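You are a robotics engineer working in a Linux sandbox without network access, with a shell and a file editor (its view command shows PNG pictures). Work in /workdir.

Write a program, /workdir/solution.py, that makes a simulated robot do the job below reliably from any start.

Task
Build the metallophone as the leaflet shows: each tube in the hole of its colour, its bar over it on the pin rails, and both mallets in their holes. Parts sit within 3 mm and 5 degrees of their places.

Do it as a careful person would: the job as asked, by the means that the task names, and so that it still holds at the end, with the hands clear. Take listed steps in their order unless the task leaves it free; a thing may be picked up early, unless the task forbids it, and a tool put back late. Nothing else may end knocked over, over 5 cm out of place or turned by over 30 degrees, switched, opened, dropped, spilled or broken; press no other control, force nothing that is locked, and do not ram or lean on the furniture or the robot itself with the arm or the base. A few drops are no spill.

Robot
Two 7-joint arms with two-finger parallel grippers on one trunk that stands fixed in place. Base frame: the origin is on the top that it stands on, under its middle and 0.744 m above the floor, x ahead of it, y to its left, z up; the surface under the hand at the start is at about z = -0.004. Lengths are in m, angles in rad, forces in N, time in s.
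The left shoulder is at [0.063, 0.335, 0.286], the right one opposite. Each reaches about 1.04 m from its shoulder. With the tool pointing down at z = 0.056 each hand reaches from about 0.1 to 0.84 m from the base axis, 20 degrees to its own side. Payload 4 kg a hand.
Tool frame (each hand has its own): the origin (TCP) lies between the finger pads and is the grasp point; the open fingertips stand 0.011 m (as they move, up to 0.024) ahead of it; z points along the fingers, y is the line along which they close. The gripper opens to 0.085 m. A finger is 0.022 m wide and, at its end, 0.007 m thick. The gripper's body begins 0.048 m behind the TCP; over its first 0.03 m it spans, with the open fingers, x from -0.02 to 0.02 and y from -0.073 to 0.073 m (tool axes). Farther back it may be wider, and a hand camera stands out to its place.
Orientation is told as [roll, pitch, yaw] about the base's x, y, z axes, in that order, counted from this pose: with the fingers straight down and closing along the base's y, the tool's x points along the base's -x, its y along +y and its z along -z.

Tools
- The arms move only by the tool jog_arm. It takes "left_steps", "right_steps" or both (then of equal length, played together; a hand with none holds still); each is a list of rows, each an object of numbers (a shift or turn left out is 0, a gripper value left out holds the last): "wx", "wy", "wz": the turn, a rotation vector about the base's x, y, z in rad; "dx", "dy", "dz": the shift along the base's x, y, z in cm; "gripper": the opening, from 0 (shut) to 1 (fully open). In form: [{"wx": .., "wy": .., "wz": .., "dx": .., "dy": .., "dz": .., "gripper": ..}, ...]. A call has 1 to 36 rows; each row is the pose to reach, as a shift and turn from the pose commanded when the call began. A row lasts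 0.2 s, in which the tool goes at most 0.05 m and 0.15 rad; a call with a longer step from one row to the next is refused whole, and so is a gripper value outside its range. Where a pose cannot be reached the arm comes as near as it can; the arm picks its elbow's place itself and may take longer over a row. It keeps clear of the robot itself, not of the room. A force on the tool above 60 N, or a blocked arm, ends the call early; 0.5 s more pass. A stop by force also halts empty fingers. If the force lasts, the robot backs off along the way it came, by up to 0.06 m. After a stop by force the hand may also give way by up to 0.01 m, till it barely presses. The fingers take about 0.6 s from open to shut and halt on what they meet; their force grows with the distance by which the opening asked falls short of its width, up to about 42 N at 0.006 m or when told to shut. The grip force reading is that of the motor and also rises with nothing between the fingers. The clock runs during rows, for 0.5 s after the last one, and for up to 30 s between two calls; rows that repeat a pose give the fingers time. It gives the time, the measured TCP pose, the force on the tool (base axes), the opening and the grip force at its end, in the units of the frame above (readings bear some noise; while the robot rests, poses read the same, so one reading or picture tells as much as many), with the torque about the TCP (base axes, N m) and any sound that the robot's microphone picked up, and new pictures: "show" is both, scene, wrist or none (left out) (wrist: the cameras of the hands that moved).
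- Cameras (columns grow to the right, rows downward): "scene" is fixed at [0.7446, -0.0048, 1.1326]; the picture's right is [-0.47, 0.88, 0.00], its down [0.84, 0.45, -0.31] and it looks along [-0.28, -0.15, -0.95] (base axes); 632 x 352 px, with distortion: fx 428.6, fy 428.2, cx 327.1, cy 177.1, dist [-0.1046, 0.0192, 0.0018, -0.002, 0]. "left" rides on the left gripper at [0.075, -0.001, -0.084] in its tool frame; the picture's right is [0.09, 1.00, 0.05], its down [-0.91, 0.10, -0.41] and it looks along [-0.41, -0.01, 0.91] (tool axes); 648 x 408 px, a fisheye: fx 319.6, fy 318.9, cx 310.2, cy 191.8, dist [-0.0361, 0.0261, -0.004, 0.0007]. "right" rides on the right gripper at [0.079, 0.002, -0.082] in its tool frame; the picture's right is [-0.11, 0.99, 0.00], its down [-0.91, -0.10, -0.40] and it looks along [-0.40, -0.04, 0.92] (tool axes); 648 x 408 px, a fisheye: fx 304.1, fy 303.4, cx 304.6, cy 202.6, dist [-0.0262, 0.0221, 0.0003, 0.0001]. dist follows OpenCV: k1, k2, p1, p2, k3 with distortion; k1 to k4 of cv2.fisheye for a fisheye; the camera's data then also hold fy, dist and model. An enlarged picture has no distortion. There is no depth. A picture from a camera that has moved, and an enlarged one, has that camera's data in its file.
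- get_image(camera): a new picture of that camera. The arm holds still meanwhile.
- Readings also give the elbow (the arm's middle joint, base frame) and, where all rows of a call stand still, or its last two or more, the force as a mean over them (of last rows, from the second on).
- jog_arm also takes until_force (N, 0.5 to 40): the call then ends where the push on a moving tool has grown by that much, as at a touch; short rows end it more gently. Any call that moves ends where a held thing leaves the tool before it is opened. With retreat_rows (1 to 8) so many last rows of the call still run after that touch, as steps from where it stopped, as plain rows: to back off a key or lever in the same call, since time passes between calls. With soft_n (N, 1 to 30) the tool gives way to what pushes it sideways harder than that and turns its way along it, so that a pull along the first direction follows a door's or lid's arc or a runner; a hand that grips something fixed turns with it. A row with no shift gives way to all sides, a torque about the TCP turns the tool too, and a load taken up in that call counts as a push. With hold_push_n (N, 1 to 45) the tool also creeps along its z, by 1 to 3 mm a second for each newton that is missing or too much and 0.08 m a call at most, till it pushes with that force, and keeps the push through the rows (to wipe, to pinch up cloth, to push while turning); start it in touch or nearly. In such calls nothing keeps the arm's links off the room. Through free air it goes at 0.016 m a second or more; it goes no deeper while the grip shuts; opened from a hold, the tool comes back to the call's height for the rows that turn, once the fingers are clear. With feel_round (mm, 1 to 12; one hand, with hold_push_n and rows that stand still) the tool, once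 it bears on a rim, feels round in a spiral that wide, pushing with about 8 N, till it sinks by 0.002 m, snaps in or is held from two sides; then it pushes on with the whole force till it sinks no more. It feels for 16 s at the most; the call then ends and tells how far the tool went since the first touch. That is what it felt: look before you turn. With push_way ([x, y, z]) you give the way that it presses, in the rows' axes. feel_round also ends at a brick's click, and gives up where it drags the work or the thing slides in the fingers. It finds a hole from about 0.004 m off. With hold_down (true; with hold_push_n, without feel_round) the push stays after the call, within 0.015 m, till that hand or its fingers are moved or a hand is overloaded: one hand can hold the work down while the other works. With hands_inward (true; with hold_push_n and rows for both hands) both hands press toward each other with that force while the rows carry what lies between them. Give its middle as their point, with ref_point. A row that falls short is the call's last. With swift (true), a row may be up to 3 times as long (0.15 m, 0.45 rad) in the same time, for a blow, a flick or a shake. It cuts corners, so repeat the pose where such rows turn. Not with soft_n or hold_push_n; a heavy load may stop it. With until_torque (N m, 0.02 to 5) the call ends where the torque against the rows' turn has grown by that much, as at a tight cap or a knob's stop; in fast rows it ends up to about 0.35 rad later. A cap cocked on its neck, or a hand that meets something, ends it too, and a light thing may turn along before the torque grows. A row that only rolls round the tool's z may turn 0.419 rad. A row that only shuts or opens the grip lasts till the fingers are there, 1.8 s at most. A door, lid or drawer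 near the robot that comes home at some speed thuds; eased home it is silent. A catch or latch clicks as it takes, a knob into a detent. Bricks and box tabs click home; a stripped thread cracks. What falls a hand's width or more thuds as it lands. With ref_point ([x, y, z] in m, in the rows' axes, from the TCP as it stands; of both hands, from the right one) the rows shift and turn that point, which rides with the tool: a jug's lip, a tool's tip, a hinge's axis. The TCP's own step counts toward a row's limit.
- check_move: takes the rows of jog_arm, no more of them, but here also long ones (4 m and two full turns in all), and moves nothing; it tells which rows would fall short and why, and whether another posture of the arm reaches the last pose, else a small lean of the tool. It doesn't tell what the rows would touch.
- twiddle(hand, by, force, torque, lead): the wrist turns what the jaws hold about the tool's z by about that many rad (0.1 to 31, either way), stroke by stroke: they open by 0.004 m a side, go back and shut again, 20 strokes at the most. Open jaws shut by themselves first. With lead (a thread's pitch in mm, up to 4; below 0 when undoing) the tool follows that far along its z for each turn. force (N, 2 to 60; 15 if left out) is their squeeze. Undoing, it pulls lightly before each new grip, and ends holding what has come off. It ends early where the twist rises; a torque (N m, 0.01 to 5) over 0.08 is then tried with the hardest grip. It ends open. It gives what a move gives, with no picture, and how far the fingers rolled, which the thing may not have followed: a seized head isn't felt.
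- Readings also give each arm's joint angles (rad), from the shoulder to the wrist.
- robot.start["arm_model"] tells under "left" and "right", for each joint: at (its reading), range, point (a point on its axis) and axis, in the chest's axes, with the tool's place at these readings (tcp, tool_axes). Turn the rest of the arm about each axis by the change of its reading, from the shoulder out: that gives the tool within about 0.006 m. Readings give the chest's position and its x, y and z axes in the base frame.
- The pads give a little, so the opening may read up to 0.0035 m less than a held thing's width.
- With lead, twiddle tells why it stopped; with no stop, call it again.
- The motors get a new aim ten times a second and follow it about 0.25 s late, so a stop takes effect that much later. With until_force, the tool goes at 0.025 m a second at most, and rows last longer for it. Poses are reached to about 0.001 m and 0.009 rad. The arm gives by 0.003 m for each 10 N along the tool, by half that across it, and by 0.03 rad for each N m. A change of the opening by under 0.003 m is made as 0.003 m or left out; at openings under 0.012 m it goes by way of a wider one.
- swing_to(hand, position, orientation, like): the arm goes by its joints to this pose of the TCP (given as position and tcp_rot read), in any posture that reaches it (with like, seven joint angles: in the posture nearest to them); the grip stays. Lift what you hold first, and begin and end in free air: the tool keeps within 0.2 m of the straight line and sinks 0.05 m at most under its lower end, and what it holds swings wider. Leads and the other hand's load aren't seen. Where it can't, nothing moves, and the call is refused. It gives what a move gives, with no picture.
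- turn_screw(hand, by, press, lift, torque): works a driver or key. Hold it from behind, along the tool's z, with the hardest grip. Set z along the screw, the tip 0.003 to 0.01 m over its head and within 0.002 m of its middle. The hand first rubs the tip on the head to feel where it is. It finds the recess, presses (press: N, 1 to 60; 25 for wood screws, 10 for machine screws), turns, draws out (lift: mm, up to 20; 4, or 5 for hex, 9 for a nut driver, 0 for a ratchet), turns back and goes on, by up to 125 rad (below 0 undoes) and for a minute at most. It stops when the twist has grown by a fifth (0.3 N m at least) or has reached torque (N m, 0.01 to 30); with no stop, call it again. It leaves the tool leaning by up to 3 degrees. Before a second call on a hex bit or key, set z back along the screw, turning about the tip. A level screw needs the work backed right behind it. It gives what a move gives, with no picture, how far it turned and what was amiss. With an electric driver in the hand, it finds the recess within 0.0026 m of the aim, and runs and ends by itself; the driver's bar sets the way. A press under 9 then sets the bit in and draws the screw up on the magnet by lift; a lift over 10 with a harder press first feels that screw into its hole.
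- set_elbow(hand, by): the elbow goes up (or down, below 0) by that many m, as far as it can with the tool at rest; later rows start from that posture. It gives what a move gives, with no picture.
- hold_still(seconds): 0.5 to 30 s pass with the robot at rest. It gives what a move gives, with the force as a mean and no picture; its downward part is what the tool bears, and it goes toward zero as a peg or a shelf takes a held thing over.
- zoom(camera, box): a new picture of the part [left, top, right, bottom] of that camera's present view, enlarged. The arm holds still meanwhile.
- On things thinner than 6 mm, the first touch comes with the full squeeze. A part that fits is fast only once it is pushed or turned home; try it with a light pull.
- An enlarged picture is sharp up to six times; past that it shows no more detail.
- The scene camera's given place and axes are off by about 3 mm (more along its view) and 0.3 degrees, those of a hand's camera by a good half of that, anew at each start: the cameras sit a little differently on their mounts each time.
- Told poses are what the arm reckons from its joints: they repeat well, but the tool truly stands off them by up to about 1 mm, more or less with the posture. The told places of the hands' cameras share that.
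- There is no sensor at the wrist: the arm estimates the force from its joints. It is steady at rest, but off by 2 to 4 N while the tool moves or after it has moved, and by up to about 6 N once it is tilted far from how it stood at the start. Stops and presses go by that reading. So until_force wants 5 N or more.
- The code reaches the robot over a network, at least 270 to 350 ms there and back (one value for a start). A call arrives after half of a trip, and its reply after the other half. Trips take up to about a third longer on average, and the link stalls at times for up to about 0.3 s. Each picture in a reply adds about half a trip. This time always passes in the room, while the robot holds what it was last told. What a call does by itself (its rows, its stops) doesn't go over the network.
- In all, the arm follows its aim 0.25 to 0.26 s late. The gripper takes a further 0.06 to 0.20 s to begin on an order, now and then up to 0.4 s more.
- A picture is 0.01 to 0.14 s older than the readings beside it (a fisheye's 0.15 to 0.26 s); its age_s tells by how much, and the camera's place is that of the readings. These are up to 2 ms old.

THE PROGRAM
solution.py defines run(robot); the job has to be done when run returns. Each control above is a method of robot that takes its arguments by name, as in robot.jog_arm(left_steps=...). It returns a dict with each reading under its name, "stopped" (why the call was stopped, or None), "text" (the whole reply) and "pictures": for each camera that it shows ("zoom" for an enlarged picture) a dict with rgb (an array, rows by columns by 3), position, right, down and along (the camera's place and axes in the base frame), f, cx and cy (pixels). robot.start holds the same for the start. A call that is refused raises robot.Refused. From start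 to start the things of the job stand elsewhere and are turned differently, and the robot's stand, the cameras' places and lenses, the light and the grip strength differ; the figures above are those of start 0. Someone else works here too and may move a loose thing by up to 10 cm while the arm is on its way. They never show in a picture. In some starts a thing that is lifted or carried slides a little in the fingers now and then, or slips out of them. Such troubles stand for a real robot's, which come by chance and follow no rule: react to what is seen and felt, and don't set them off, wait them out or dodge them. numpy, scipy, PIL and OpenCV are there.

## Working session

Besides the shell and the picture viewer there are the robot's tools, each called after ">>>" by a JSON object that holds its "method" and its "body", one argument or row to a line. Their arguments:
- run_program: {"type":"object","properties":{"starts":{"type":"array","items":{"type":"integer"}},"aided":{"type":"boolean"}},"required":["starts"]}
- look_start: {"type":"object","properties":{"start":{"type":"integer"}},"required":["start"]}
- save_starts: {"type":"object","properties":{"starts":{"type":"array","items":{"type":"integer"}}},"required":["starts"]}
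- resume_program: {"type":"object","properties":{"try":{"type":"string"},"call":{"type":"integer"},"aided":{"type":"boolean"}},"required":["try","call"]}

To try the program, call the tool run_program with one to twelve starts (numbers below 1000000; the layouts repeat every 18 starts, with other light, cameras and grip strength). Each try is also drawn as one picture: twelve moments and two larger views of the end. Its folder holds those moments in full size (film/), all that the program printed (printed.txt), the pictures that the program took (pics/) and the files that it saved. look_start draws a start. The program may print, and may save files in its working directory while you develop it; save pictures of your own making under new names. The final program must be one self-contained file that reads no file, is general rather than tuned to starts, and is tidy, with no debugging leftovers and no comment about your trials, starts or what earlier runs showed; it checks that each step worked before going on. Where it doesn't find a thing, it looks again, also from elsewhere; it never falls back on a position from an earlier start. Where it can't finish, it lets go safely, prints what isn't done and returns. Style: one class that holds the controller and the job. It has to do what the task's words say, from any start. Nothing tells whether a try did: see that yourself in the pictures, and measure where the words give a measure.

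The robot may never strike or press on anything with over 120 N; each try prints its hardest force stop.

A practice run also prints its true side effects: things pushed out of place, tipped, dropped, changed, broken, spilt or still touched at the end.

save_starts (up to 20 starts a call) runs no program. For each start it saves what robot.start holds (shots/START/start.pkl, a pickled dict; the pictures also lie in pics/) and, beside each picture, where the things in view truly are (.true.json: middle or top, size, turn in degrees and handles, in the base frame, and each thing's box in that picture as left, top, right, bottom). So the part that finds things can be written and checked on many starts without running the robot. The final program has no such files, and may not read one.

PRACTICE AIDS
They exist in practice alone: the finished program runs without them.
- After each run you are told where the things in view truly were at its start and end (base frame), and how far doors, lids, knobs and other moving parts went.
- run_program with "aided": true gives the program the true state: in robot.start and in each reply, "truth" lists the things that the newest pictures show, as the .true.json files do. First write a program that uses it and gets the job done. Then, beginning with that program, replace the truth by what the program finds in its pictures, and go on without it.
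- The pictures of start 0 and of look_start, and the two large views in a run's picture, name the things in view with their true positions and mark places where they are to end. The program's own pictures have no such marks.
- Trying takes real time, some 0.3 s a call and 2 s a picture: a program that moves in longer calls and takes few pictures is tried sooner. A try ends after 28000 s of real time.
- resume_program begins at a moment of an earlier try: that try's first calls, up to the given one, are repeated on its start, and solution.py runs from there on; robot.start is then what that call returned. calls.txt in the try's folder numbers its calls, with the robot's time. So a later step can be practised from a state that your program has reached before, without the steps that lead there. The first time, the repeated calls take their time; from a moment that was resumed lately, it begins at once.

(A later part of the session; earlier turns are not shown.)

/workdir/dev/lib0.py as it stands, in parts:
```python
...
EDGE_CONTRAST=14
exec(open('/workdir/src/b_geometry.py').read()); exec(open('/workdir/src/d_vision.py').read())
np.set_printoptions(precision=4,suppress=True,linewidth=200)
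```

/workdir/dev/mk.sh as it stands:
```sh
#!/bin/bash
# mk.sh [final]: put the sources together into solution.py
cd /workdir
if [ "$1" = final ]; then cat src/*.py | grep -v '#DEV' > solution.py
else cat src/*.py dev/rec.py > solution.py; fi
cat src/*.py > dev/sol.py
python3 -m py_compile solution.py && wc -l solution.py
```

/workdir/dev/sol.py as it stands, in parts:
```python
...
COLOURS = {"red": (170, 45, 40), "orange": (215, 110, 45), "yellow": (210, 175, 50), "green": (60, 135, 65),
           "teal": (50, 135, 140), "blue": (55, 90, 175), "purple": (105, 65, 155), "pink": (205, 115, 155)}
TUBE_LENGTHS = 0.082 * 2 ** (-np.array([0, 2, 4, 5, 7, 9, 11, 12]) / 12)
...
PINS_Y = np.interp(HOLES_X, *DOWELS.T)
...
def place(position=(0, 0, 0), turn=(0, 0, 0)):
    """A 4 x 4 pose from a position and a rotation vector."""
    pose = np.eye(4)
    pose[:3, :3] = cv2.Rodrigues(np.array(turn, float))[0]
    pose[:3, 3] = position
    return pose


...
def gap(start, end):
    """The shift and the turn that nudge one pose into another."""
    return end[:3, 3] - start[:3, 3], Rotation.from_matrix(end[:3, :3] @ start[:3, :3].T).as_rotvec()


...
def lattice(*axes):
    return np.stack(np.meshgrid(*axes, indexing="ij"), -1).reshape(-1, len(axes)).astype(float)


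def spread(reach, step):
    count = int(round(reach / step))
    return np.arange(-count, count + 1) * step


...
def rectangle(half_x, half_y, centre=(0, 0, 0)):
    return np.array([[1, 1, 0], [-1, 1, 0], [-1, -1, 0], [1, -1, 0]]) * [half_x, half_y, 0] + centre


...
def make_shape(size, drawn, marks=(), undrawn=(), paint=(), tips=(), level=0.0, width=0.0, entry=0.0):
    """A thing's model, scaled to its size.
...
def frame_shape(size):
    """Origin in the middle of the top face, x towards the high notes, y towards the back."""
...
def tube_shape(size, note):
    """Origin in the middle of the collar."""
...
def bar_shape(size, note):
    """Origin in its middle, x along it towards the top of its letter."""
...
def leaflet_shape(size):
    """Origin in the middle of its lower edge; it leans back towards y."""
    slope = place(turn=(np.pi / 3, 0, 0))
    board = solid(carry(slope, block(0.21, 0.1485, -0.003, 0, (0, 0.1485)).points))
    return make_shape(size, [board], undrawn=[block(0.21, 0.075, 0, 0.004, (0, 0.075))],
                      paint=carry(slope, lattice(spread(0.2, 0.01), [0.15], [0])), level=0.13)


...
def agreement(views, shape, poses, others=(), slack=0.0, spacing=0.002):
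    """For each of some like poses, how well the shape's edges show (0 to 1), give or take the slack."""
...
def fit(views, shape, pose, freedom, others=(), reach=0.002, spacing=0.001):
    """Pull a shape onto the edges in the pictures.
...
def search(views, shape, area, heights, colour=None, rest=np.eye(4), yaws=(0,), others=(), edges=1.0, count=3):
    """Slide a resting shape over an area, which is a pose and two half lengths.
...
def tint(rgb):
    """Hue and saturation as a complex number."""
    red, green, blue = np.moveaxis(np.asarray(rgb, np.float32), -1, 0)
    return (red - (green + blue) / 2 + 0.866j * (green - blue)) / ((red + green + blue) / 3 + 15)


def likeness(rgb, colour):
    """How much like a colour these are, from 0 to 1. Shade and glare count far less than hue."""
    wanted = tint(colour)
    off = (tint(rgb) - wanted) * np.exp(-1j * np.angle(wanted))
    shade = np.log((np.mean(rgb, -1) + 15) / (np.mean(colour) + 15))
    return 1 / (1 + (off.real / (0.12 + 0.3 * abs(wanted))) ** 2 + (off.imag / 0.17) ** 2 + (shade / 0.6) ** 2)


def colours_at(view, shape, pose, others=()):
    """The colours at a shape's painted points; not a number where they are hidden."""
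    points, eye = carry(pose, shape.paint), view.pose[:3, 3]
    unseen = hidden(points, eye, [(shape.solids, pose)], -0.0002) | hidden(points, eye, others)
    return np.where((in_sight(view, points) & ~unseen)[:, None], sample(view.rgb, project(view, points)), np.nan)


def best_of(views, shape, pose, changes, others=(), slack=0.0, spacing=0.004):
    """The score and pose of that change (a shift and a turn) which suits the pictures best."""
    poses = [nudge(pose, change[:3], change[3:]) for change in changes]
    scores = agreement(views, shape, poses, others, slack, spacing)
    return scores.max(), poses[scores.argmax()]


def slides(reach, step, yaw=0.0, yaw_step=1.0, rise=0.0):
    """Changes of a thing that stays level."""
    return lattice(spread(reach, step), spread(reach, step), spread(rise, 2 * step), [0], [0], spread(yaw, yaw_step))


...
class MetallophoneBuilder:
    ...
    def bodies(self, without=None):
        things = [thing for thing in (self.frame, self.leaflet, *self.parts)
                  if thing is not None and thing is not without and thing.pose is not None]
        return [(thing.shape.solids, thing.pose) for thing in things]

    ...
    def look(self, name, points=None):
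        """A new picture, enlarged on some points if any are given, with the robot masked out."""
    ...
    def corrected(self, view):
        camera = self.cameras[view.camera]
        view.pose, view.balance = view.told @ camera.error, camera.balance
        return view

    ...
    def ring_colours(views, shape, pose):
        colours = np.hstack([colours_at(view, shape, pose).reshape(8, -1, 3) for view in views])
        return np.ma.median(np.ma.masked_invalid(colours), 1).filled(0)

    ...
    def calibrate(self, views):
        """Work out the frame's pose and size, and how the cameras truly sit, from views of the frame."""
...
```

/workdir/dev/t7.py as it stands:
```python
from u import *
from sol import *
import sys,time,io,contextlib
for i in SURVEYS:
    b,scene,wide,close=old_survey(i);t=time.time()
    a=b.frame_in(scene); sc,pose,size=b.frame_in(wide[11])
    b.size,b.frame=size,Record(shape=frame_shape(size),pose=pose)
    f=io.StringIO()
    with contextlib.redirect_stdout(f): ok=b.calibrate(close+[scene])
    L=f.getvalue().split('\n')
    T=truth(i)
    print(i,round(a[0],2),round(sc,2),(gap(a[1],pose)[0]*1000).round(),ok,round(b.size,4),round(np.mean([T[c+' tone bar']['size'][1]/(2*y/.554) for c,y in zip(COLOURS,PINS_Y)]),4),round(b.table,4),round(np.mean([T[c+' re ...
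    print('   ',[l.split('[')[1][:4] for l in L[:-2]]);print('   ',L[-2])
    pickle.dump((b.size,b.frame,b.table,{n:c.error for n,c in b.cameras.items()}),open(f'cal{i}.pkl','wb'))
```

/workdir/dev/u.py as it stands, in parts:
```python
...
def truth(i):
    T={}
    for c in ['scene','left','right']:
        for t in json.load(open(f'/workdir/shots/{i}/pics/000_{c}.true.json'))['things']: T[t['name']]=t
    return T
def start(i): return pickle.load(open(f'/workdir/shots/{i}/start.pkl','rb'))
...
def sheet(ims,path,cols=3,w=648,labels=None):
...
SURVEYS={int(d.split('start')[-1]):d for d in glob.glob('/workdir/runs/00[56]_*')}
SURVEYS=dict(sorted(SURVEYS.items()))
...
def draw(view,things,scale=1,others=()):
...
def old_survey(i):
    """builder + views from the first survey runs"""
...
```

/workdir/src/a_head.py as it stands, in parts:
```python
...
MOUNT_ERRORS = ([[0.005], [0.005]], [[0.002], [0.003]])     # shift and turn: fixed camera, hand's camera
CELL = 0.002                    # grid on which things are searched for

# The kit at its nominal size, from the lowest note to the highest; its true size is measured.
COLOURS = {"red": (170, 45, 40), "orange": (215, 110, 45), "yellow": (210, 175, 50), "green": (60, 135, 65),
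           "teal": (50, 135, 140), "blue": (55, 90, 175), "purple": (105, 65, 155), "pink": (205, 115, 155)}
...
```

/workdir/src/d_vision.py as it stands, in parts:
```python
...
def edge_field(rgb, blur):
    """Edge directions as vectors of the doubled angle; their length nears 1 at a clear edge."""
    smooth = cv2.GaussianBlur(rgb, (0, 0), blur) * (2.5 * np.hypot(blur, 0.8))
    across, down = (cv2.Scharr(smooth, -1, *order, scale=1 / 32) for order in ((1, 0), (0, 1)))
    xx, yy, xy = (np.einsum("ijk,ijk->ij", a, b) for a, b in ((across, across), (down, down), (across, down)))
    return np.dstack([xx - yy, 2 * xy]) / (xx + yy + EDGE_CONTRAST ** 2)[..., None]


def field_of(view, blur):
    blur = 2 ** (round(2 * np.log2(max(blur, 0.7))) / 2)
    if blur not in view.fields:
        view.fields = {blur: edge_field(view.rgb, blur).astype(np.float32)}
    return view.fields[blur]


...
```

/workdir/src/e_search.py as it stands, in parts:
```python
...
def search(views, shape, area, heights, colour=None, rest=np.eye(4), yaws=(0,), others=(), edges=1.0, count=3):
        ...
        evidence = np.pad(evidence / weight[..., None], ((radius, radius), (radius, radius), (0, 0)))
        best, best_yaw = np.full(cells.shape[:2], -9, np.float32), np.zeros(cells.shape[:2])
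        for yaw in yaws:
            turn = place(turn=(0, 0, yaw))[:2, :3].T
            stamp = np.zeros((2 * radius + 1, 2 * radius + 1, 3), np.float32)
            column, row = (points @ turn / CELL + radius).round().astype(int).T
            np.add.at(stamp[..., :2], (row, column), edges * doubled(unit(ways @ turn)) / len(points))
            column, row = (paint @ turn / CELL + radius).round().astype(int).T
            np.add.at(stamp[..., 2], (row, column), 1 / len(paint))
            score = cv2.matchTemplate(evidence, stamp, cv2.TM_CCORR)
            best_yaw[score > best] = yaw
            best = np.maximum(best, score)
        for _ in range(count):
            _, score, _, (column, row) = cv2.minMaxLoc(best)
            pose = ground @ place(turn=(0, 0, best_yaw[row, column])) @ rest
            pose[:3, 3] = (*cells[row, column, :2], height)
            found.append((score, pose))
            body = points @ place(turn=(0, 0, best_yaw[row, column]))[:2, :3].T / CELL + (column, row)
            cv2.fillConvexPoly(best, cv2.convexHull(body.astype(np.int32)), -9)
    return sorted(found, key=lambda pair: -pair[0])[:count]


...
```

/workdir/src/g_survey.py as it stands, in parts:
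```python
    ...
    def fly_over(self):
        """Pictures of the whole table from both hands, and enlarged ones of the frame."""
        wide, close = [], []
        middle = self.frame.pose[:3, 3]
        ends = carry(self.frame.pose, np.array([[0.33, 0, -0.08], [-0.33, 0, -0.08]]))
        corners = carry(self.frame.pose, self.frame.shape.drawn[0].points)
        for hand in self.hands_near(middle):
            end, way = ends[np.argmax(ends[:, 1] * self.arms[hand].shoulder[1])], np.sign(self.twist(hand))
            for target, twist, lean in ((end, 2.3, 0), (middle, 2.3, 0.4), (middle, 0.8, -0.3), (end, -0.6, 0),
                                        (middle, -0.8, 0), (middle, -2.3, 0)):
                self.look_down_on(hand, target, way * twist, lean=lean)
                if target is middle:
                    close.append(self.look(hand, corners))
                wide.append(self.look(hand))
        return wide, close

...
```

```bash
cd /workdir/dev; python3 -c "
from u import *
T=truth(0);print(T['red resonator tube']);print(T['red tone bar'])"; sed -i "s/\['middle'\]/['position']/" t7.py
```

```text
{'name': 'red resonator tube', 'centre': [0.521, -0.355, 0.037], 'size': [0.029, 0.029, 0.082], 'yaw': 132.0, 'tilt': 0, 'foot_top_z': [-0.004, 0.078], 'box': [365, 217, 395, 261]}
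{'name': 'red tone bar', 'centre': [0.139, 0.148, 0.011], 'size': [0.028, 0.174, 0.006], 'yaw': -147.0, 'tilt': 0, 'foot_top_z': [0.008, 0.014], 'box': [566, -26, 631, 57]}
```

```bash
cd /workdir/dev; sed -i "s/\['position'\]/['centre']/" t7.py; python3 t7.py
```

```text
0 0.45 0.61 [4. 3. 0.] True 1.0065 1.0008 -0.006 -0.0047 19
    ['0.89', '0.90', '0.88', '0.89', '0.89', '0.90', '0.88', '0.91', '0.66']
    calib [  0.6   0.2  -2.3   2.3 -13.2   0.    0.5  -0.2  -0.4  -0.   -0.9   0.    0.2  -0.5  -0.2  -0.5  -0.5   0.5   1.3   0.6  -0.2  -0.3   0.3] 0.15 0.72
2 0.42 0.64 [ 9. -2.  0.] True 1.007 1.0058 -0.006 -0.0047 19
    ['0.87', '0.87', '0.88', '0.91', '0.91', '0.88', '0.81', '0.85', '0.61']
    calib [ -3.9   1.   -2.3   3.6 -12.8  -0.3   0.2   1.2  -0.3  -0.3   1.2   1.3   0.2   2.7  -0.2   0.1  -0.2   1.   -0.3   0.2   0.1  -0.2  -0. ] 0.18 0.55
3 0.46 0.5 [0. 0. 0.] True 0.9632 0.9586 -0.0086 -0.0065 19
    ['0.84', '0.90', '0.88', '0.86', '0.89', '0.91', '0.88', '0.88', '0.68']
    calib [ 0.   3.5 -1.2 -0.6 24.7  0.2 -0.  -2.   0.1  0.2 -1.1 -0.3  0.6  1.2  0.2  0.3 -0.2  0.3 -0.1 -1.  -0.4  0.8  0.1] 0.2 0.68
4 0.46 0.55 [0. 3. 0.] True 1.0607 1.0554 -0.0088 -0.0061 19
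    ['0.87', '0.91', '0.89', '0.87', '0.85', '0.89', '0.87', '0.83', '0.65']
    calib [ 1.7  2.  -3.7  2.2  0.7  0.3  0.6 -2.5 -0.1  0.4  0.   0.8  0.4 -2.7 -0.6 -0.8  0.4  1.   0.2 -0.1  0.3 -0.3  0.8] 0.23 0.87
7 0.45 0.54 [-14.  10.   0.] True 1.0725 1.0815 0.0003 0.0 19
    ['0.88', '0.89', '0.87', '0.87', '0.83', '0.85', '0.87', '0.87', '0.67']
    calib [-1.6  1.4  6.6 10.4 11.8  1.1 -0.2 -0.7  0.4  1.5 -0.5 -0.7 -0.1  2.2  0.5  2.  -1.8  0.1 -0.2  2.1  0.4  0.4  0.2] 0.3 0.86
8 0.48 0.56 [1. 0. 0.] True 0.9258 0.9336 -0.0031 -0.003 19
    ['0.86', '0.90', '0.89', '0.88', '0.91', '0.90', '0.88', '0.87', '0.65']
    calib [  2.5  -0.5   0.5  -7.9 -15.1   0.1   0.1   2.1  -0.2  -0.   -0.1  -0.5   0.4  -0.7  -0.6  -0.4   1.5   0.6   0.3   3.2   0.3   1.1   0.1] 0.22 0.78
9 0.46 0.56 [ 7. -0.  4.] True 1.0481 1.0362 -0.0046 -0.0019 19
    ['0.89', '0.92', '0.92', '0.92', '0.83', '0.92', '0.88', '0.83', '0.64']
    calib [ -1.1   3.3  -0.8  -2.4 -11.3   0.    0.4  -0.3  -0.4  -0.   -0.4   0.7  -0.2  -2.7   0.3  -0.1   0.    0.2   0.4  -2.    0.2  -0.3  -0.8] 0.24 0.71
11 0.51 0.6 [-1.  5.  0.] True 1.0731 1.0739 -0.0069 -0.006 18
    ['0.86', '0.87', '0.87', '0.87', '0.85', '0.85', '0.85', '0.84', '0.76']
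    calib [-1.2 -0.3 -0.6  4.4 12.4  0.5 -0.2  0.3  0.1  0.4 -0.2  0.2 -0.4  0.8  0.  -0.  -0.8  0.2  0.8  1.6  0.1  0.3  0. ] 0.33 0.82
13 0.25 0.66 [ 41. -56.  -4.] True 0.9511 0.946 -0.0053 -0.0033 19
    ['0.89', '0.90', '0.88', '0.90', '0.88', '0.91', '0.90', '0.87', '0.55']
    calib [ 0.9 -2.5  0.9  0.7 11.8  0.   0.2  0.2 -0.2 -0.3 -0.4 -0.2  0.4 -1.   0.  -0.5  2.   0.8 -0.8  0.2  0.4  0.8  1.3] 0.24 1.01
17 0.47 0.65 [-2. -2.  0.] True 0.9334 0.9411 -0.005 -0.0051 19
    ['0.89', '0.89', '0.88', '0.86', '0.86', '0.88', '0.89', '0.86', '0.65']
    calib [-0.7  1.6 -0.6 -6.3 -7.   0.3  0.1  0.  -0.  -0.2 -0.3  0.1 -0.1  1.2 -0.6  1.3  1.5  1.  -0.1  2.   0.6  0.3  1.4] 0.28 1.21
```

```bash
cd /workdir/dev; cat > t8.py <<'E'
from u import *
from sol import *
import sys,time,io,contextlib
from multiprocessing import Pool
def one(i):
    b,scene,wide,close=old_survey(i);t=time.time()
    b.size,b.frame,_,_=pickle.load(open(f'cal{i}.pkl','rb'))
    f=io.StringIO()
    with contextlib.redirect_stdout(f): ok=b.calibrate(close+[wide[k] for k in (0,3,6,9)]+[scene])
    L=f.getvalue().split('\n')
    T=truth(i)
    print(i,ok,round(b.size,4),round(np.mean([T[c+' tone bar']['size'][1]/(2*y/.554) for c,y in zip(COLOURS,PINS_Y)]),4),round(b.table,4),round(np.mean([T[c+' resonator tube']['centre'][2]-l*b.size/2 for c,l in zip(COLOURS,TUBE_LENGTHS)]),4),round(time.time()-t),[l.split('[')[1][:4] for l in L[8:-2]],L[-2][-10:])
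    pickle.dump((b.size,b.frame,b.table,{n:c.error for n,c in b.cameras.items()}),open(f'cal{i}.pkl','wb'))
Pool(2).map(one,SURVEYS)
E
export OMP_NUM_THREADS=1; python3 t8.py
```

```text
0 True 1.0001 1.0008 -0.005 -0.0045 6 ['0.76', '0.75', '0.75', '0.75', '0.66']  0.16 0.68
2 True 1.0047 1.0058 -0.0056 -0.0046 6 ['0.73', '0.70', '0.81', '0.66', '0.61']  0.18 0.57
7 True 1.0811 1.0815 -0.0006 -0.0002 6 ['0.74', '0.83', '0.76', '0.76', '0.70']  0.34 1.19
8 True 0.9321 0.9336 -0.0038 -0.0032 5 ['0.78', '0.77', '0.73', '0.72', '0.65']  0.23 0.84
13 True 0.9442 0.946 -0.004 -0.0031 5 ['0.67', '0.75', '0.77', '0.76', '0.56']  0.26 0.91
17 True 0.9387 0.9411 -0.0057 -0.0053 5 ['0.67', '0.83', '0.80', '0.74', '0.65']  0.29 1.05
3 True 0.9613 0.9586 -0.0083 -0.0065 6 ['0.72', '0.78', '0.78', '0.73', '0.68'] 6] 0.2 0.8
4 True 1.0551 1.0554 -0.0079 -0.006 6 ['0.73', '0.84', '0.76', '0.74', '0.65']  0.25 1.01
9 True 1.0374 1.0362 -0.0028 -0.0016 6 ['0.78', '0.86', '0.74', '0.75', '0.67']  0.28 0.88
11 True 1.0749 1.0739 -0.0072 -0.006 6 ['0.79', '0.77', '0.82', '0.61', '0.76']  0.32 0.84
```

>>> {"method": "save_starts", "body": {
  "starts": [18,36,1001,5002,77777,123456]
}}

```text
shots/18: start.pkl, pics/000_scene.true.json, pics/000_right.true.json, pics/000_left.true.json
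shots/36: start.pkl, pics/000_scene.true.json, pics/000_right.true.json, pics/000_left.true.json
shots/1001: start.pkl, pics/000_scene.true.json, pics/000_right.true.json, pics/000_left.true.json
shots/5002: start.pkl, pics/000_scene.true.json, pics/000_right.true.json, pics/000_left.true.json
shots/77777: start.pkl, pics/000_scene.true.json, pics/000_right.true.json, pics/000_left.true.json
shots/123456: start.pkl, pics/000_scene.true.json, pics/000_right.true.json, pics/000_left.true.json
```

```bash
cd /workdir/dev; python3 -c "
from u import *
for i in (0,18,36,1001,1001%18,5002,5002%18,77777,77777%18,123456,123456%18):
    T=truth(i);s=start(i);print(i,T['red resonator tube']['centre'],T['red tone bar']['centre'],T['red tone bar']['size'],T['red tone bar']['yaw'],max(t['tilt'] for t in T.values()),s['pictures']['scene']['position'],s['right_position'])"
```

```text
0 [0.521, -0.355, 0.037] [0.139, 0.148, 0.011] [0.028, 0.174, 0.006] -147.0 0 [ 0.7446 -0.0048  1.1326] [0.3706, -0.439, 0.331]
18 [0.521, -0.355, 0.037] [0.139, 0.148, 0.011] [0.028, 0.174, 0.006] -147.0 0 [ 0.7873 -0.0201  1.1321] [0.3181, -0.3318, 0.3999]
36 [0.521, -0.355, 0.037] [0.139, 0.148, 0.011] [0.028, 0.174, 0.006] -147.0 0 [0.751  0.2985 1.4383] [0.4162, -0.4687, 0.3622]
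1001 [0.403, -0.381, 0.038] [0.531, -0.258, 0.009] [0.03, 0.187, 0.006] 0.0 0 [0.7132 0.1055 1.1192] [0.4531, -0.0775, 0.3223]
11 [0.403, -0.381, 0.038] [0.531, -0.258, 0.009] [0.03, 0.187, 0.006] 0.0 0 [0.7359 0.045  1.1119] [0.376, -0.0026, 0.3204]
5002 [0.122, -0.021, 0.038] [0.407, 0.206, 0.013] [0.027, 0.168, 0.006] -148.0 0 [ 0.9297 -0.1019  1.4444] [0.3856, -0.4837, 0.349]
16 [0.122, -0.021, 0.038] [0.407, 0.206, 0.013] [0.027, 0.168, 0.006] -148.0 0 [ 1.1035 -0.5243  0.8022] [0.3394, -0.5268, 0.3785]
77777 [0.796, -0.375, 0.033] [0.315, 0.228, 0.011] [0.026, 0.164, 0.006] 65.0 0 [ 1.0695 -0.327   0.9916] [0.5171, -0.5254, 0.2954]
17 [0.796, -0.375, 0.033] [0.315, 0.228, 0.011] [0.026, 0.164, 0.006] 65.0 0 [ 1.329  -0.3099  0.705 ] [0.3428, -0.3063, 0.3703]
123456 [0.096, 0.008, 0.034] [0.211, 0.054, 0.009] [0.027, 0.168, 0.006] -126.0 0 [0.9028 0.0731 1.4088] [0.346, -0.3023, 0.3628]
12 [0.096, 0.008, 0.034] [0.211, 0.054, 0.009] [0.027, 0.168, 0.006] -126.0 0 [ 1.1538 -0.3946  0.7859] [0.3202, -0.3299, 0.3941]
```

```bash
cd /workdir/dev; cat >> u.py <<'E'
def calibrated(i):
    b,scene,wide,close=old_survey(i)
    b.size,b.frame,b.table,err=pickle.load(open(f'/workdir/dev/cal{i}.pkl','rb'))
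    import sol
    b.frame.shape=sol.frame_shape(b.size)
    for n in err: b.cameras[n].error=err[n]
    for v in wide+close+[scene]: b.corrected(v)
    return b,scene,wide,close
def true_pose(t,size):
    import sol
    if 'tube' in t['name']:
        n=list(sol.COLOURS).index(t['name'].split()[0])
        return sol.place(np.add(t['centre'],[0,0,(sol.TUBE_LENGTHS[n]-sol.COLLAR_HEIGHT)/2*size]))
    return sol.place(t['centre'],[0,0,np.radians(t['yaw']+90)])
E
cat > t9.py <<'E'
from u import *
from sol import *
import warnings; warnings.simplefilter('ignore')
D={}
for i in SURVEYS:
    b,scene,wide,close=calibrated(i);T=truth(i)
    for cam in ('left','right','scene'):
        V=[v for v in wide+[scene] if v.camera==cam]
        R=b.ring_colours(V,b.frame.shape,b.frame.pose)
        tu=[np.nanmedian(np.vstack([colours_at(v,tube_shape(b.size,n),true_pose(T[c+' resonator tube'],b.size),b.bodies()) for v in V]),0) for n,c in enumerate(COLOURS)]
        ba=[np.nanmedian(np.vstack([colours_at(v,bar_shape(b.size,n),true_pose(T[c+' tone bar'],b.size),b.bodies()) for v in V]),0) for n,c in enumerate(COLOURS)]
        D[i,cam]=np.array([R,tu,ba])
pickle.dump(D,open('cols.pkl','wb'))
A=np.array(list(D.values()))
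nom=np.mean(list(COLOURS.values()),0)
B=A*(nom/A[:,0].mean(1))[:,None,None]
print((nom/A[:,0].mean(1)).round(2)[:9])
print(np.nanmedian(B,0).round().astype(int).transpose(1,0,2).reshape(8,9))
im=np.full((900,900,3),255,np.uint8)
for k in range(3):
    for n,c in enumerate(COLOURS.values()):
        for t in tint(B[:,k,n]):
            if np.isfinite(t): cv2.drawMarker(im,(int(380+t.real*250),int(450-t.imag*250)),c,[0,1,4][k],7)
cv2.imwrite('../v/s.png',im[150:750,:,::-1])
E
python3 t9.py
```

```text
[[1.22 1.3  1.47]
 [1.14 1.19 1.32]
 [1.45 1.47 1.64]
 [1.39 1.37 1.39]
 [1.05 1.06 1.23]
 [1.63 1.72 1.91]
 [1.24 1.27 1.37]
 [1.12 1.16 1.21]
 [1.27 1.44 1.59]]
[[145  59  53 131  52  43 180  70  64]
 [182 105  59 160  87  49 207 109  63]
 [193 160  72 156 121  51 199 161  49]
 [ 81 117  74  83 102  63  84 141  82]
 [ 76 121 123  72  97  91  74 137 144]
 [ 79  89 146  66  71  98  58  78 151]
 [113  80 136  98  71 113 121  81 149]
 [199 138 161 153  97 107 190 110 130]]
```

View /workdir/v/s.png

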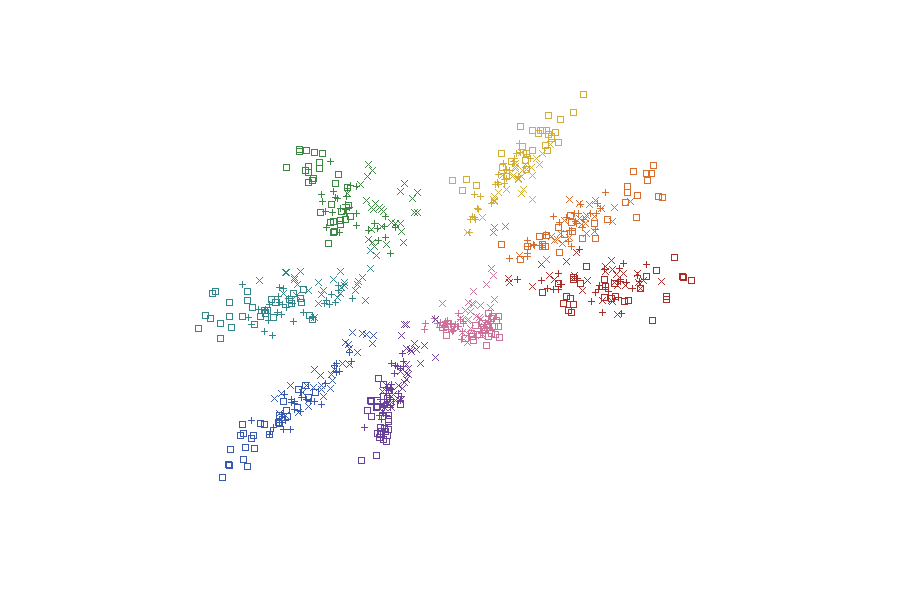

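```bash
cd /workdir; python3 - <<'E'
s=open('/workdir/src/a_head.py').read()
a=s.index('COLOURS = ');b=s.index('TUBE_LENGTHS')
s=s[:a]+'''COLOURS = {"red": (160, 62, 56), "orange": (190, 105, 58), "yellow": (192, 155, 58), "green": (82, 125, 76),
           "teal": (75, 125, 128), "blue": (68, 83, 145), "purple": (115, 80, 140), "pink": (190, 122, 143)}
FELT, RUBBER, PAPER = (115, 45, 60), (50, 48, 52), (190, 185, 185)
'''+s[b:]
open('/workdir/src/a_head.py','w').write(s)
s=open('/workdir/src/g_survey.py').read()
s=s.replace('''                if target is middle:
                    close.append(self.look(hand, corners))
''','''                close.append(self.look(hand, corners))
''')
s+='''    def balance_colours(self, views):
        """Take each camera's colour cast from the rings on the frame."""
        for name, camera in self.cameras.items():
            own = [self.corrected(view) for view in views if view.camera == name]
            seen = self.ring_colours(own, self.frame.shape, self.frame.pose)
            if seen.any(1).all():
                camera.balance[:] = np.mean(list(COLOURS.values()), 0) / seen.mean(0)

    def find_leaflet(self, views):
        """The leaflet is the tallest thing to keep clear of. Gives whether it was found."""
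        best = (0, None, None)
        _, rough = search(views, leaflet_shape(1), (self.frame.pose, 0.7, 0.6), [self.table], PAPER,
                          yaws=np.arange(0, np.pi, 0.06), edges=0, count=1)[0]
        print('rough',(inv(self.frame.pose)@rough)[:3,3],gap(self.frame.pose,rough)[1])#DEV
        for flip, size in product((0, np.pi), (0.92, 0.96, 1.0, 1.04, 1.08)):
            shape, pose = leaflet_shape(size), rough @ place(turn=(0, 0, flip))
            for step in (0.016, 0.004):
                _, pose = best_of(views, shape, pose, slides(5 * step, step, 12 * step, 4 * step), slack=step / 2, spacing=0.02)
            pose = fit(views, shape, pose, LEVEL * 3, reach=0.005, spacing=0.01)
            score = agreement(views, shape, [pose], slack=0.001, spacing=0.01)[0]
            if score > best[0]:
                best = (score, shape, pose)
        print('leaflet',best[0],best[1].level/.13,(inv(self.frame.pose)@best[2])[:3,3],gap(self.frame.pose,best[2])[1])#DEV
        self.leaflet = Record(shape=best[1], pose=best[2])
        return best[0] > 0.3

'''
open('/workdir/src/g_survey.py','w').write(s)
s=open('/workdir/src/a_head.py').read()
s=s.replace("CELL = 0.002 ","LEVEL = np.diag([0.003, 0.003, 0.0005, 0.001, 0.001, 0.03])     # how a thing that rests level may be off\nCELL = 0.002 ")
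open('/workdir/src/a_head.py','w').write(s)
E
dev/mk.sh; cd dev; cat > t9.py <<'E'
from u import *
from sol import *
import time
ims=[]
for i in SURVEYS:
    b,scene,wide,close=calibrated(i);T=truth(i);t=time.time()
    V=wide+[scene]
    b.balance_colours(V); b.find_leaflet(V); print(i,round(time.time()-t))
    ims.append(draw(scene,[(b.leaflet.shape,b.leaflet.pose)]))
sheet(ims,'../v/s.png',3,500)
E
python3 t9.py
```

```text
920 solution.py
rough [-0.232   0.308  -0.1013] [0. 0. 3.]
leaflet 0.15827159170597252 0.92 [-0.2852  0.3671 -0.1014] [-0.0007 -0.0001  2.9795]
0 8
rough [ 0.402   0.298  -0.1018] [0.   0.   2.88]
leaflet 0.14758137064890067 0.96 [ 0.3892  0.3646 -0.1019] [ 0.0004 -0.      3.0888]
2 6
rough [-0.212   0.252  -0.0974] [0.   0.   3.06]
leaflet 0.21512008257298196 0.92 [-0.2141  0.163  -0.0975] [ 0.0003 -0.0002 -0.0847]
3 9
rough [-0.24    0.328  -0.1069] [0.   0.   3.12]
leaflet 0.2613212373360544 1.0 [-0.204   0.1972 -0.1068] [-0.0002  0.      0.038 ]
4 9
rough [-0.246   0.12   -0.1095] [0. 0. 0.]
leaflet 0.5912554804871191 1.08 [-0.2814  0.1386 -0.1086] [ 0.0002 -0.      0.0047]
7 9
rough [-0.242   0.272  -0.0944] [0.   0.   2.94]
leaflet 0.23975936862456873 1.0 [-0.2899  0.1705 -0.0946] [ 0.0001 -0.     -0.3387]
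8 8
rough [-0.262   0.152  -0.1051] [0. 0. 0.]
leaflet 0.6818118661985509 1.0 [-0.2865  0.184  -0.1039] [-0.0001  0.0005  0.1017]
9 9
rough [-0.18    0.132  -0.1089] [0.   0.   0.12]
leaflet 0.5679363534440104 1.0 [-0.1904  0.137  -0.1094] [0.0012 0.0009 0.0835]
11 9
rough [-0.198   0.26   -0.0956] [0.   0.   3.06]
leaflet 0.3255879706355943 1.08 [-0.1806  0.1304 -0.0948] [-0.0001  0.0002  0.0003]
13 9
rough [-0.192   0.292  -0.0951] [0.   0.   2.94]
leaflet 0.21574511042355277 0.96 [-0.1818  0.4261 -0.0956] [-0.0002  0.0004  2.8416]
17 9
```

```bash
cd /workdir/dev; cat > t10.py <<'E'
from u import *
from sol import *
ims=[]
for i in (0,2,8,17):
    b,scene,wide,close=calibrated(i);V=wide+[scene]
    b.balance_colours(V)
    for v in (scene,wide[9]):
        ims+=[np.clip(v.rgb*v.balance,0,255).astype(np.uint8),(likeness(v.rgb*v.balance,PAPER)*255*v.mask).astype(np.uint8)]
sheet(ims,'../v/s.png',4,380)
E
python3 t10.py
```

```text
(no output)
```

View /workdir/v/s.png

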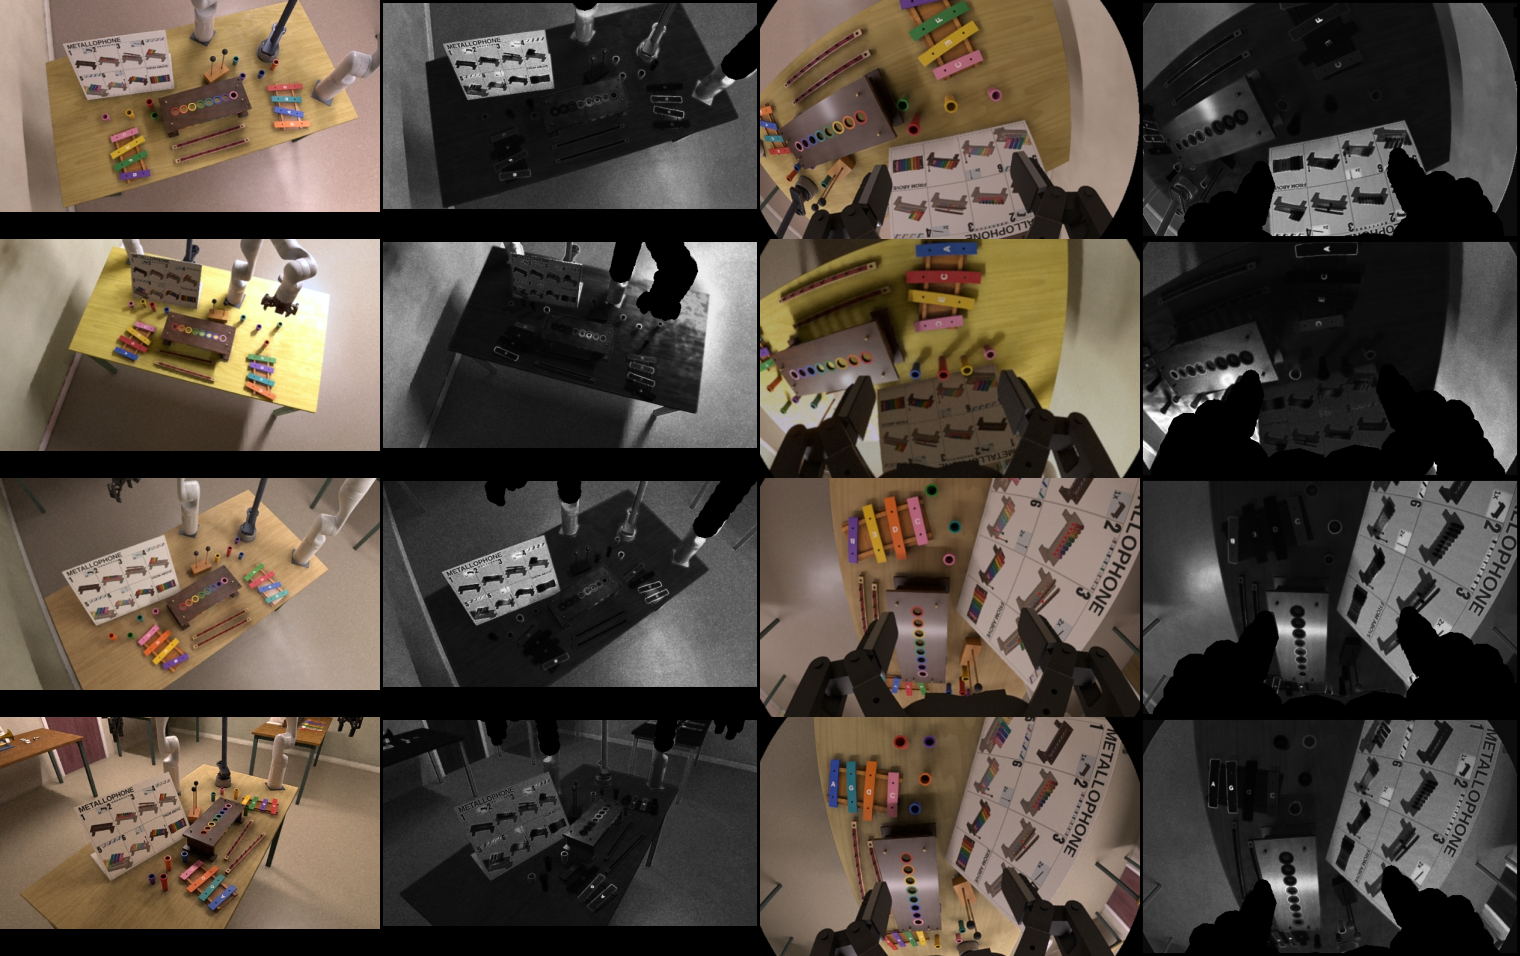

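```bash
cd /workdir; python3 - <<'E'
s=open('/workdir/src/g_survey.py').read()
a=s.index('    def find_leaflet')
s=s[:a]+'''    def find_leaflet(self, views):
        """The leaflet is the tallest thing to keep clear of. Any straight edge on the table may be its foot."""
        edge = make_shape(1, [], [rectangle(0.2, 0.0005)])
        edges = search(views, edge, (self.frame.pose, 0.7, 0.45), [self.table + 0.002], yaws=spread(0.7, 0.02),
                       others=self.bodies(), count=16)
        along, tried = lattice(spread(0.12, 0.006), spread(0.004, 0.004), [0]), []
        for (_, foot), size in product(edges, 1 + spread(0.12, 0.02)):
            changes = np.pad(along @ foot[:3, :3].T, ((0, 0), (0, 3)))
            tried.append((*best_of(views, leaflet_shape(size), foot, changes, slack=0.003, spacing=0.03), size))
        best = 0.3
        for _, pose, size in sorted(tried, key=lambda one: -one[0])[:6]:
            shape = leaflet_shape(size)
            pose = fit(views, shape, pose, LEVEL, reach=0.006, spacing=0.01)
            score = agreement(views, shape, [pose], self.bodies(self.leaflet), 0.001, 0.01)[0]
            if score > best:
                best, self.leaflet = score, Record(shape=shape, pose=pose)
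        print('leaflet',best,self.leaflet.shape.level/.13,(inv(self.frame.pose)@self.leaflet.pose)[:3,3],gap(self.frame.pose,self.leaflet.pose)[1])#DEV

'''
open('/workdir/src/g_survey.py','w').write(s)
s=open('/workdir/src/e_search.py').read()
s=s.replace("1 / len(paint))","1 / max(len(paint), 1))")
s=s.replace('''            cv2.fillConvexPoly(best, cv2.convexHull(body.astype(np.int32)), -9)
''','''            body = (body[:, None] + lattice([-2, 3], [-2, 3])).reshape(-1, 2)
            cv2.fillConvexPoly(best, cv2.convexHull(body.astype(np.int32)), -9)
''')
open('/workdir/src/e_search.py','w').write(s)
s=open('/workdir/src/d_vision.py').read()
s=s.replace("view.fields = {blur: edge_field(view.rgb, blur).astype(np.float32)}","view.fields[blur] = edge_field(view.rgb, blur).astype(np.float32)")
open('/workdir/src/d_vision.py','w').write(s)
E
dev/mk.sh; cd dev; python3 t9.py
```

```text
921 solution.py
leaflet 0.701313581129777 1.0 [-0.3112  0.1737 -0.0989] [ 0.0001  0.0002 -0.1504]
0 7Traceback (most recent call last):
  File "/workdir/dev/t9.py", line 8, in <module>
    b.balance_colours(V); b.find_leaflet(V); print(i,round(time.time()-t))
                          ~~~~~~~~~~~~~~^^^
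  File "/workdir/dev/sol.py", line 882, in find_leaflet
    print('leaflet',best,self.leaflet.shape.level/.13,(inv(self.frame.pose)@self.leaflet.pose)[:3,3],gap(self.frame.pose,self.leaflet.pose)[1])#DEV
                         ^^^^^^^^^^^^^^^^^^
AttributeError: 'NoneType' object has no attribute 'shape'
```

View /workdir/v/s.png

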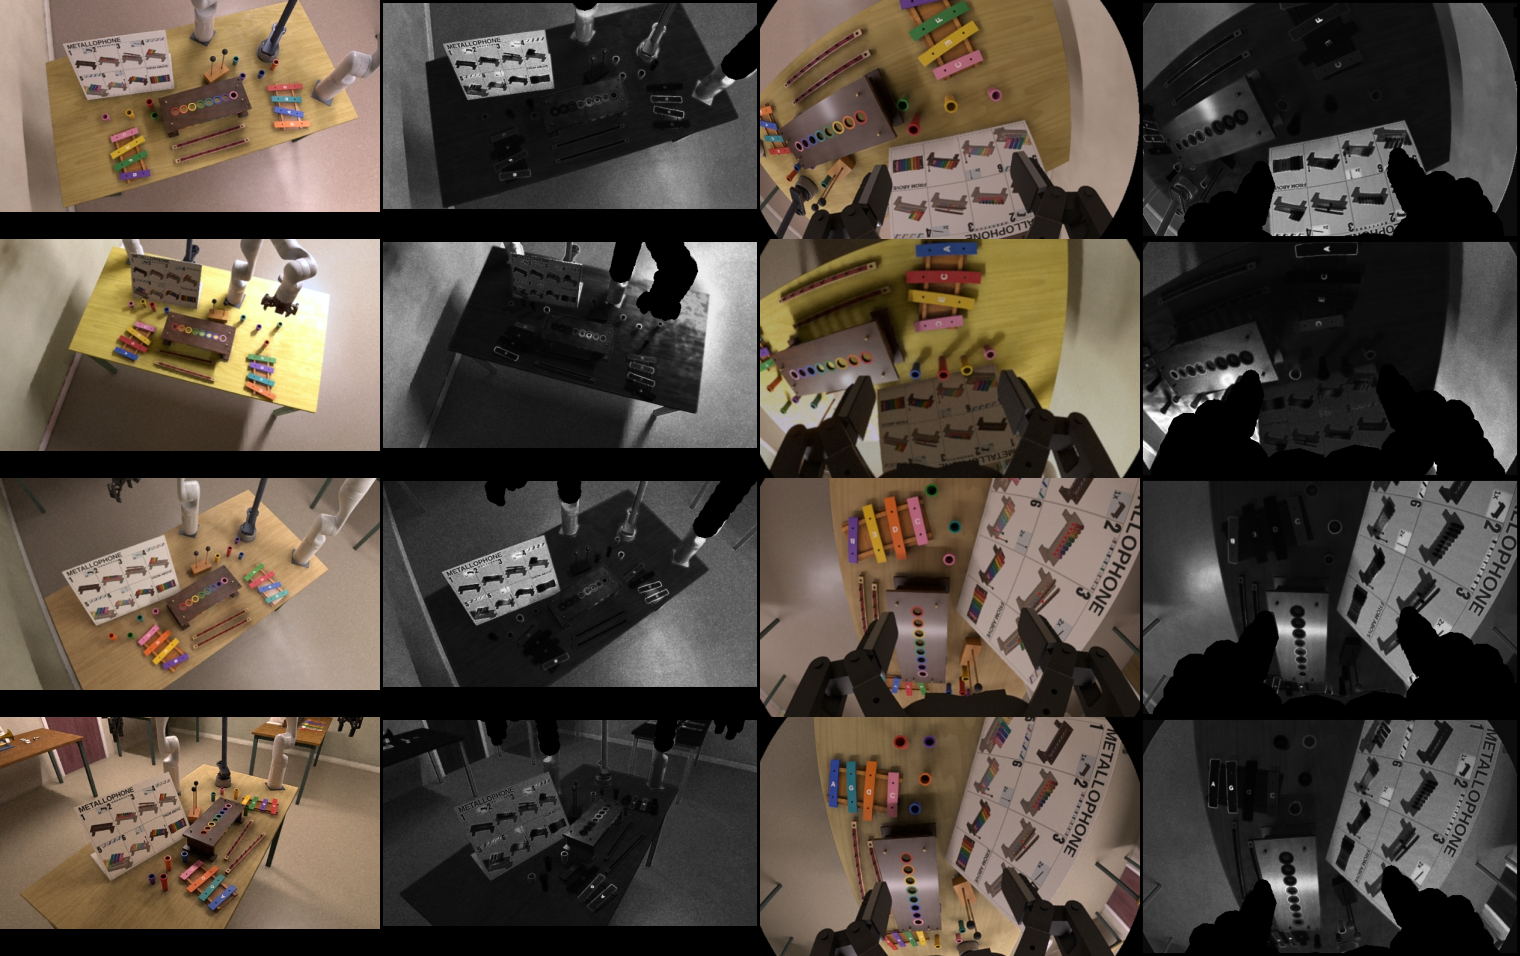

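```bash
cd /workdir/dev; cat > t10.py <<'E'
from u import *
from sol import *
b,scene,wide,close=calibrated(2);V=wide+[scene]
edge = make_shape(1, [], [rectangle(0.2, 0.0005)])
edges = search(V, edge, (b.frame.pose, 0.7, 0.45), [b.table + 0.002], yaws=spread(0.7, 0.02), others=b.bodies(), count=30)
for s,p in edges: print(round(s,2),(inv(b.frame.pose)@p)[:2,3],gap(b.frame.pose,p)[1][2].round(2),end=' | ')
E
python3 t10.py
```

```text
0.93 [ 0.026 -0.242] 0.0 | 0.9 [-0.18  -0.242] 0.0 | 0.84 [ 0.232 -0.244] 0.0 | 0.82 [-0.386 -0.242] 0.0 | 0.75 [ 0.032 -0.23 ] -0.08 | 0.71 [ 0.438 -0.244] 0.0 | 0.63 [-0.074 -0.234] 0.06 | 0.62 [ 0.182 -0.234] -0.06 | 0.59 [-0.084 -0.154] 0.0 | 0.57 [ 0.016 -0.216] -0.16 | 0.55 [-0.592 -0.242] 0.0 | 0.55 [-0.172 -0.232] 0.08 | 0.54 [-0.174 -0.22 ] -0.02 | 0.52 [-0.238 -0.228] -0.1 | 0.5 [-0.096 -0.144] 0.1 | 0.48 [ 0.01  -0.204] -0.04 | 0.48 [-0.05  -0.214] -0.16 | 0.48 [ 0.346 -0.236] 0.04 | 0.46 [-0.1   -0.162] 0.02 | 0.46 [ 0.644 -0.242] 0.0 | 0.46 [-0.314 -0.232] 0.08 | 0.46 [ 0.07  -0.216] -0.16 | 0.45 [-0.174 -0.212] -0.16 | 0.44 [-0.072  0.06 ] 0.0 | 0.44 [-0.036 -0.146] -0.02 | 0.44 [-0.096 -0.136] 0.14 | 0.44 [ 0.212 -0.228] 0.0 | 0.43 [-0.026 -0.192] -0.04 | 0.42 [-0.442 -0.234] 0.06 | 0.42 [-0.1   -0.122] 0.02 | 
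```

```bash
cd /workdir; python3 - <<'E'
s=open('/workdir/src/g_survey.py').read()
s=s.replace('''        """The leaflet is the tallest thing to keep clear of. Any straight edge on the table may be its foot."""
        edge = make_shape(1, [], [rectangle(0.2, 0.0005)])
        edges = search(views, edge, (self.frame.pose, 0.7, 0.45), [self.table + 0.002], yaws=spread(0.7, 0.02),
                       others=self.bodies(), count=16)
''','''        """The leaflet is the tallest thing to keep clear of. Any straight edge behind the frame may be its foot."""
        edge, behind = make_shape(1, [], [rectangle(0.2, 0.0005)]), (self.frame.pose @ place((0, 0.22, 0)), 0.7, 0.2)
        edges = search(views, edge, behind, [self.table + 0.002], yaws=spread(0.6, 0.02), others=self.bodies(), count=16)
''')
s=s.replace("        print('leaflet',best,","        if self.leaflet: print('leaflet',best,")
open('/workdir/src/g_survey.py','w').write(s)
E
dev/mk.sh; cd dev; python3 t9.py
```

```text
920 solution.py
leaflet 0.7013135811297486 1.0 [-0.3112  0.1737 -0.0989] [ 0.0001  0.0002 -0.1504]
0 5
leaflet 0.5458838560780367 0.94 [-0.2541  0.1614 -0.0998] [0.0002 0.     0.0351]
2 5
leaflet 0.7664049239960401 1.02 [-0.2397  0.1247 -0.0951] [ 0.0002 -0.     -0.0498]
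3 5
leaflet 0.7274550518055514 1.06 [-0.277   0.1952 -0.1046] [-0.0001  0.      0.0175]
4 5
leaflet 0.6213016941923221 1.08 [-0.2813  0.1381 -0.1073] [0.0001 0.0001 0.0024]
7 5
leaflet 0.7544523799735422 1.1 [-0.2985  0.1404 -0.0922] [-0.0001  0.0005 -0.1784]
8 5
leaflet 0.7228511514173991 0.9800000000000001 [-0.2818  0.184  -0.1029] [0.0001 0.0001 0.1012]
9 5
leaflet 0.6297684815002668 0.9800000000000001 [-0.1858  0.1362 -0.1067] [0.     0.     0.0908]
11 5
leaflet 0.614085691691977 1.1 [-0.2581  0.1299 -0.0935] [ 0.0001  0.0001 -0.0012]
13 5
leaflet 0.7247342200338638 1.04 [-0.2669  0.1587 -0.093 ] [-0.0001  0.0003 -0.2767]
17 5
```

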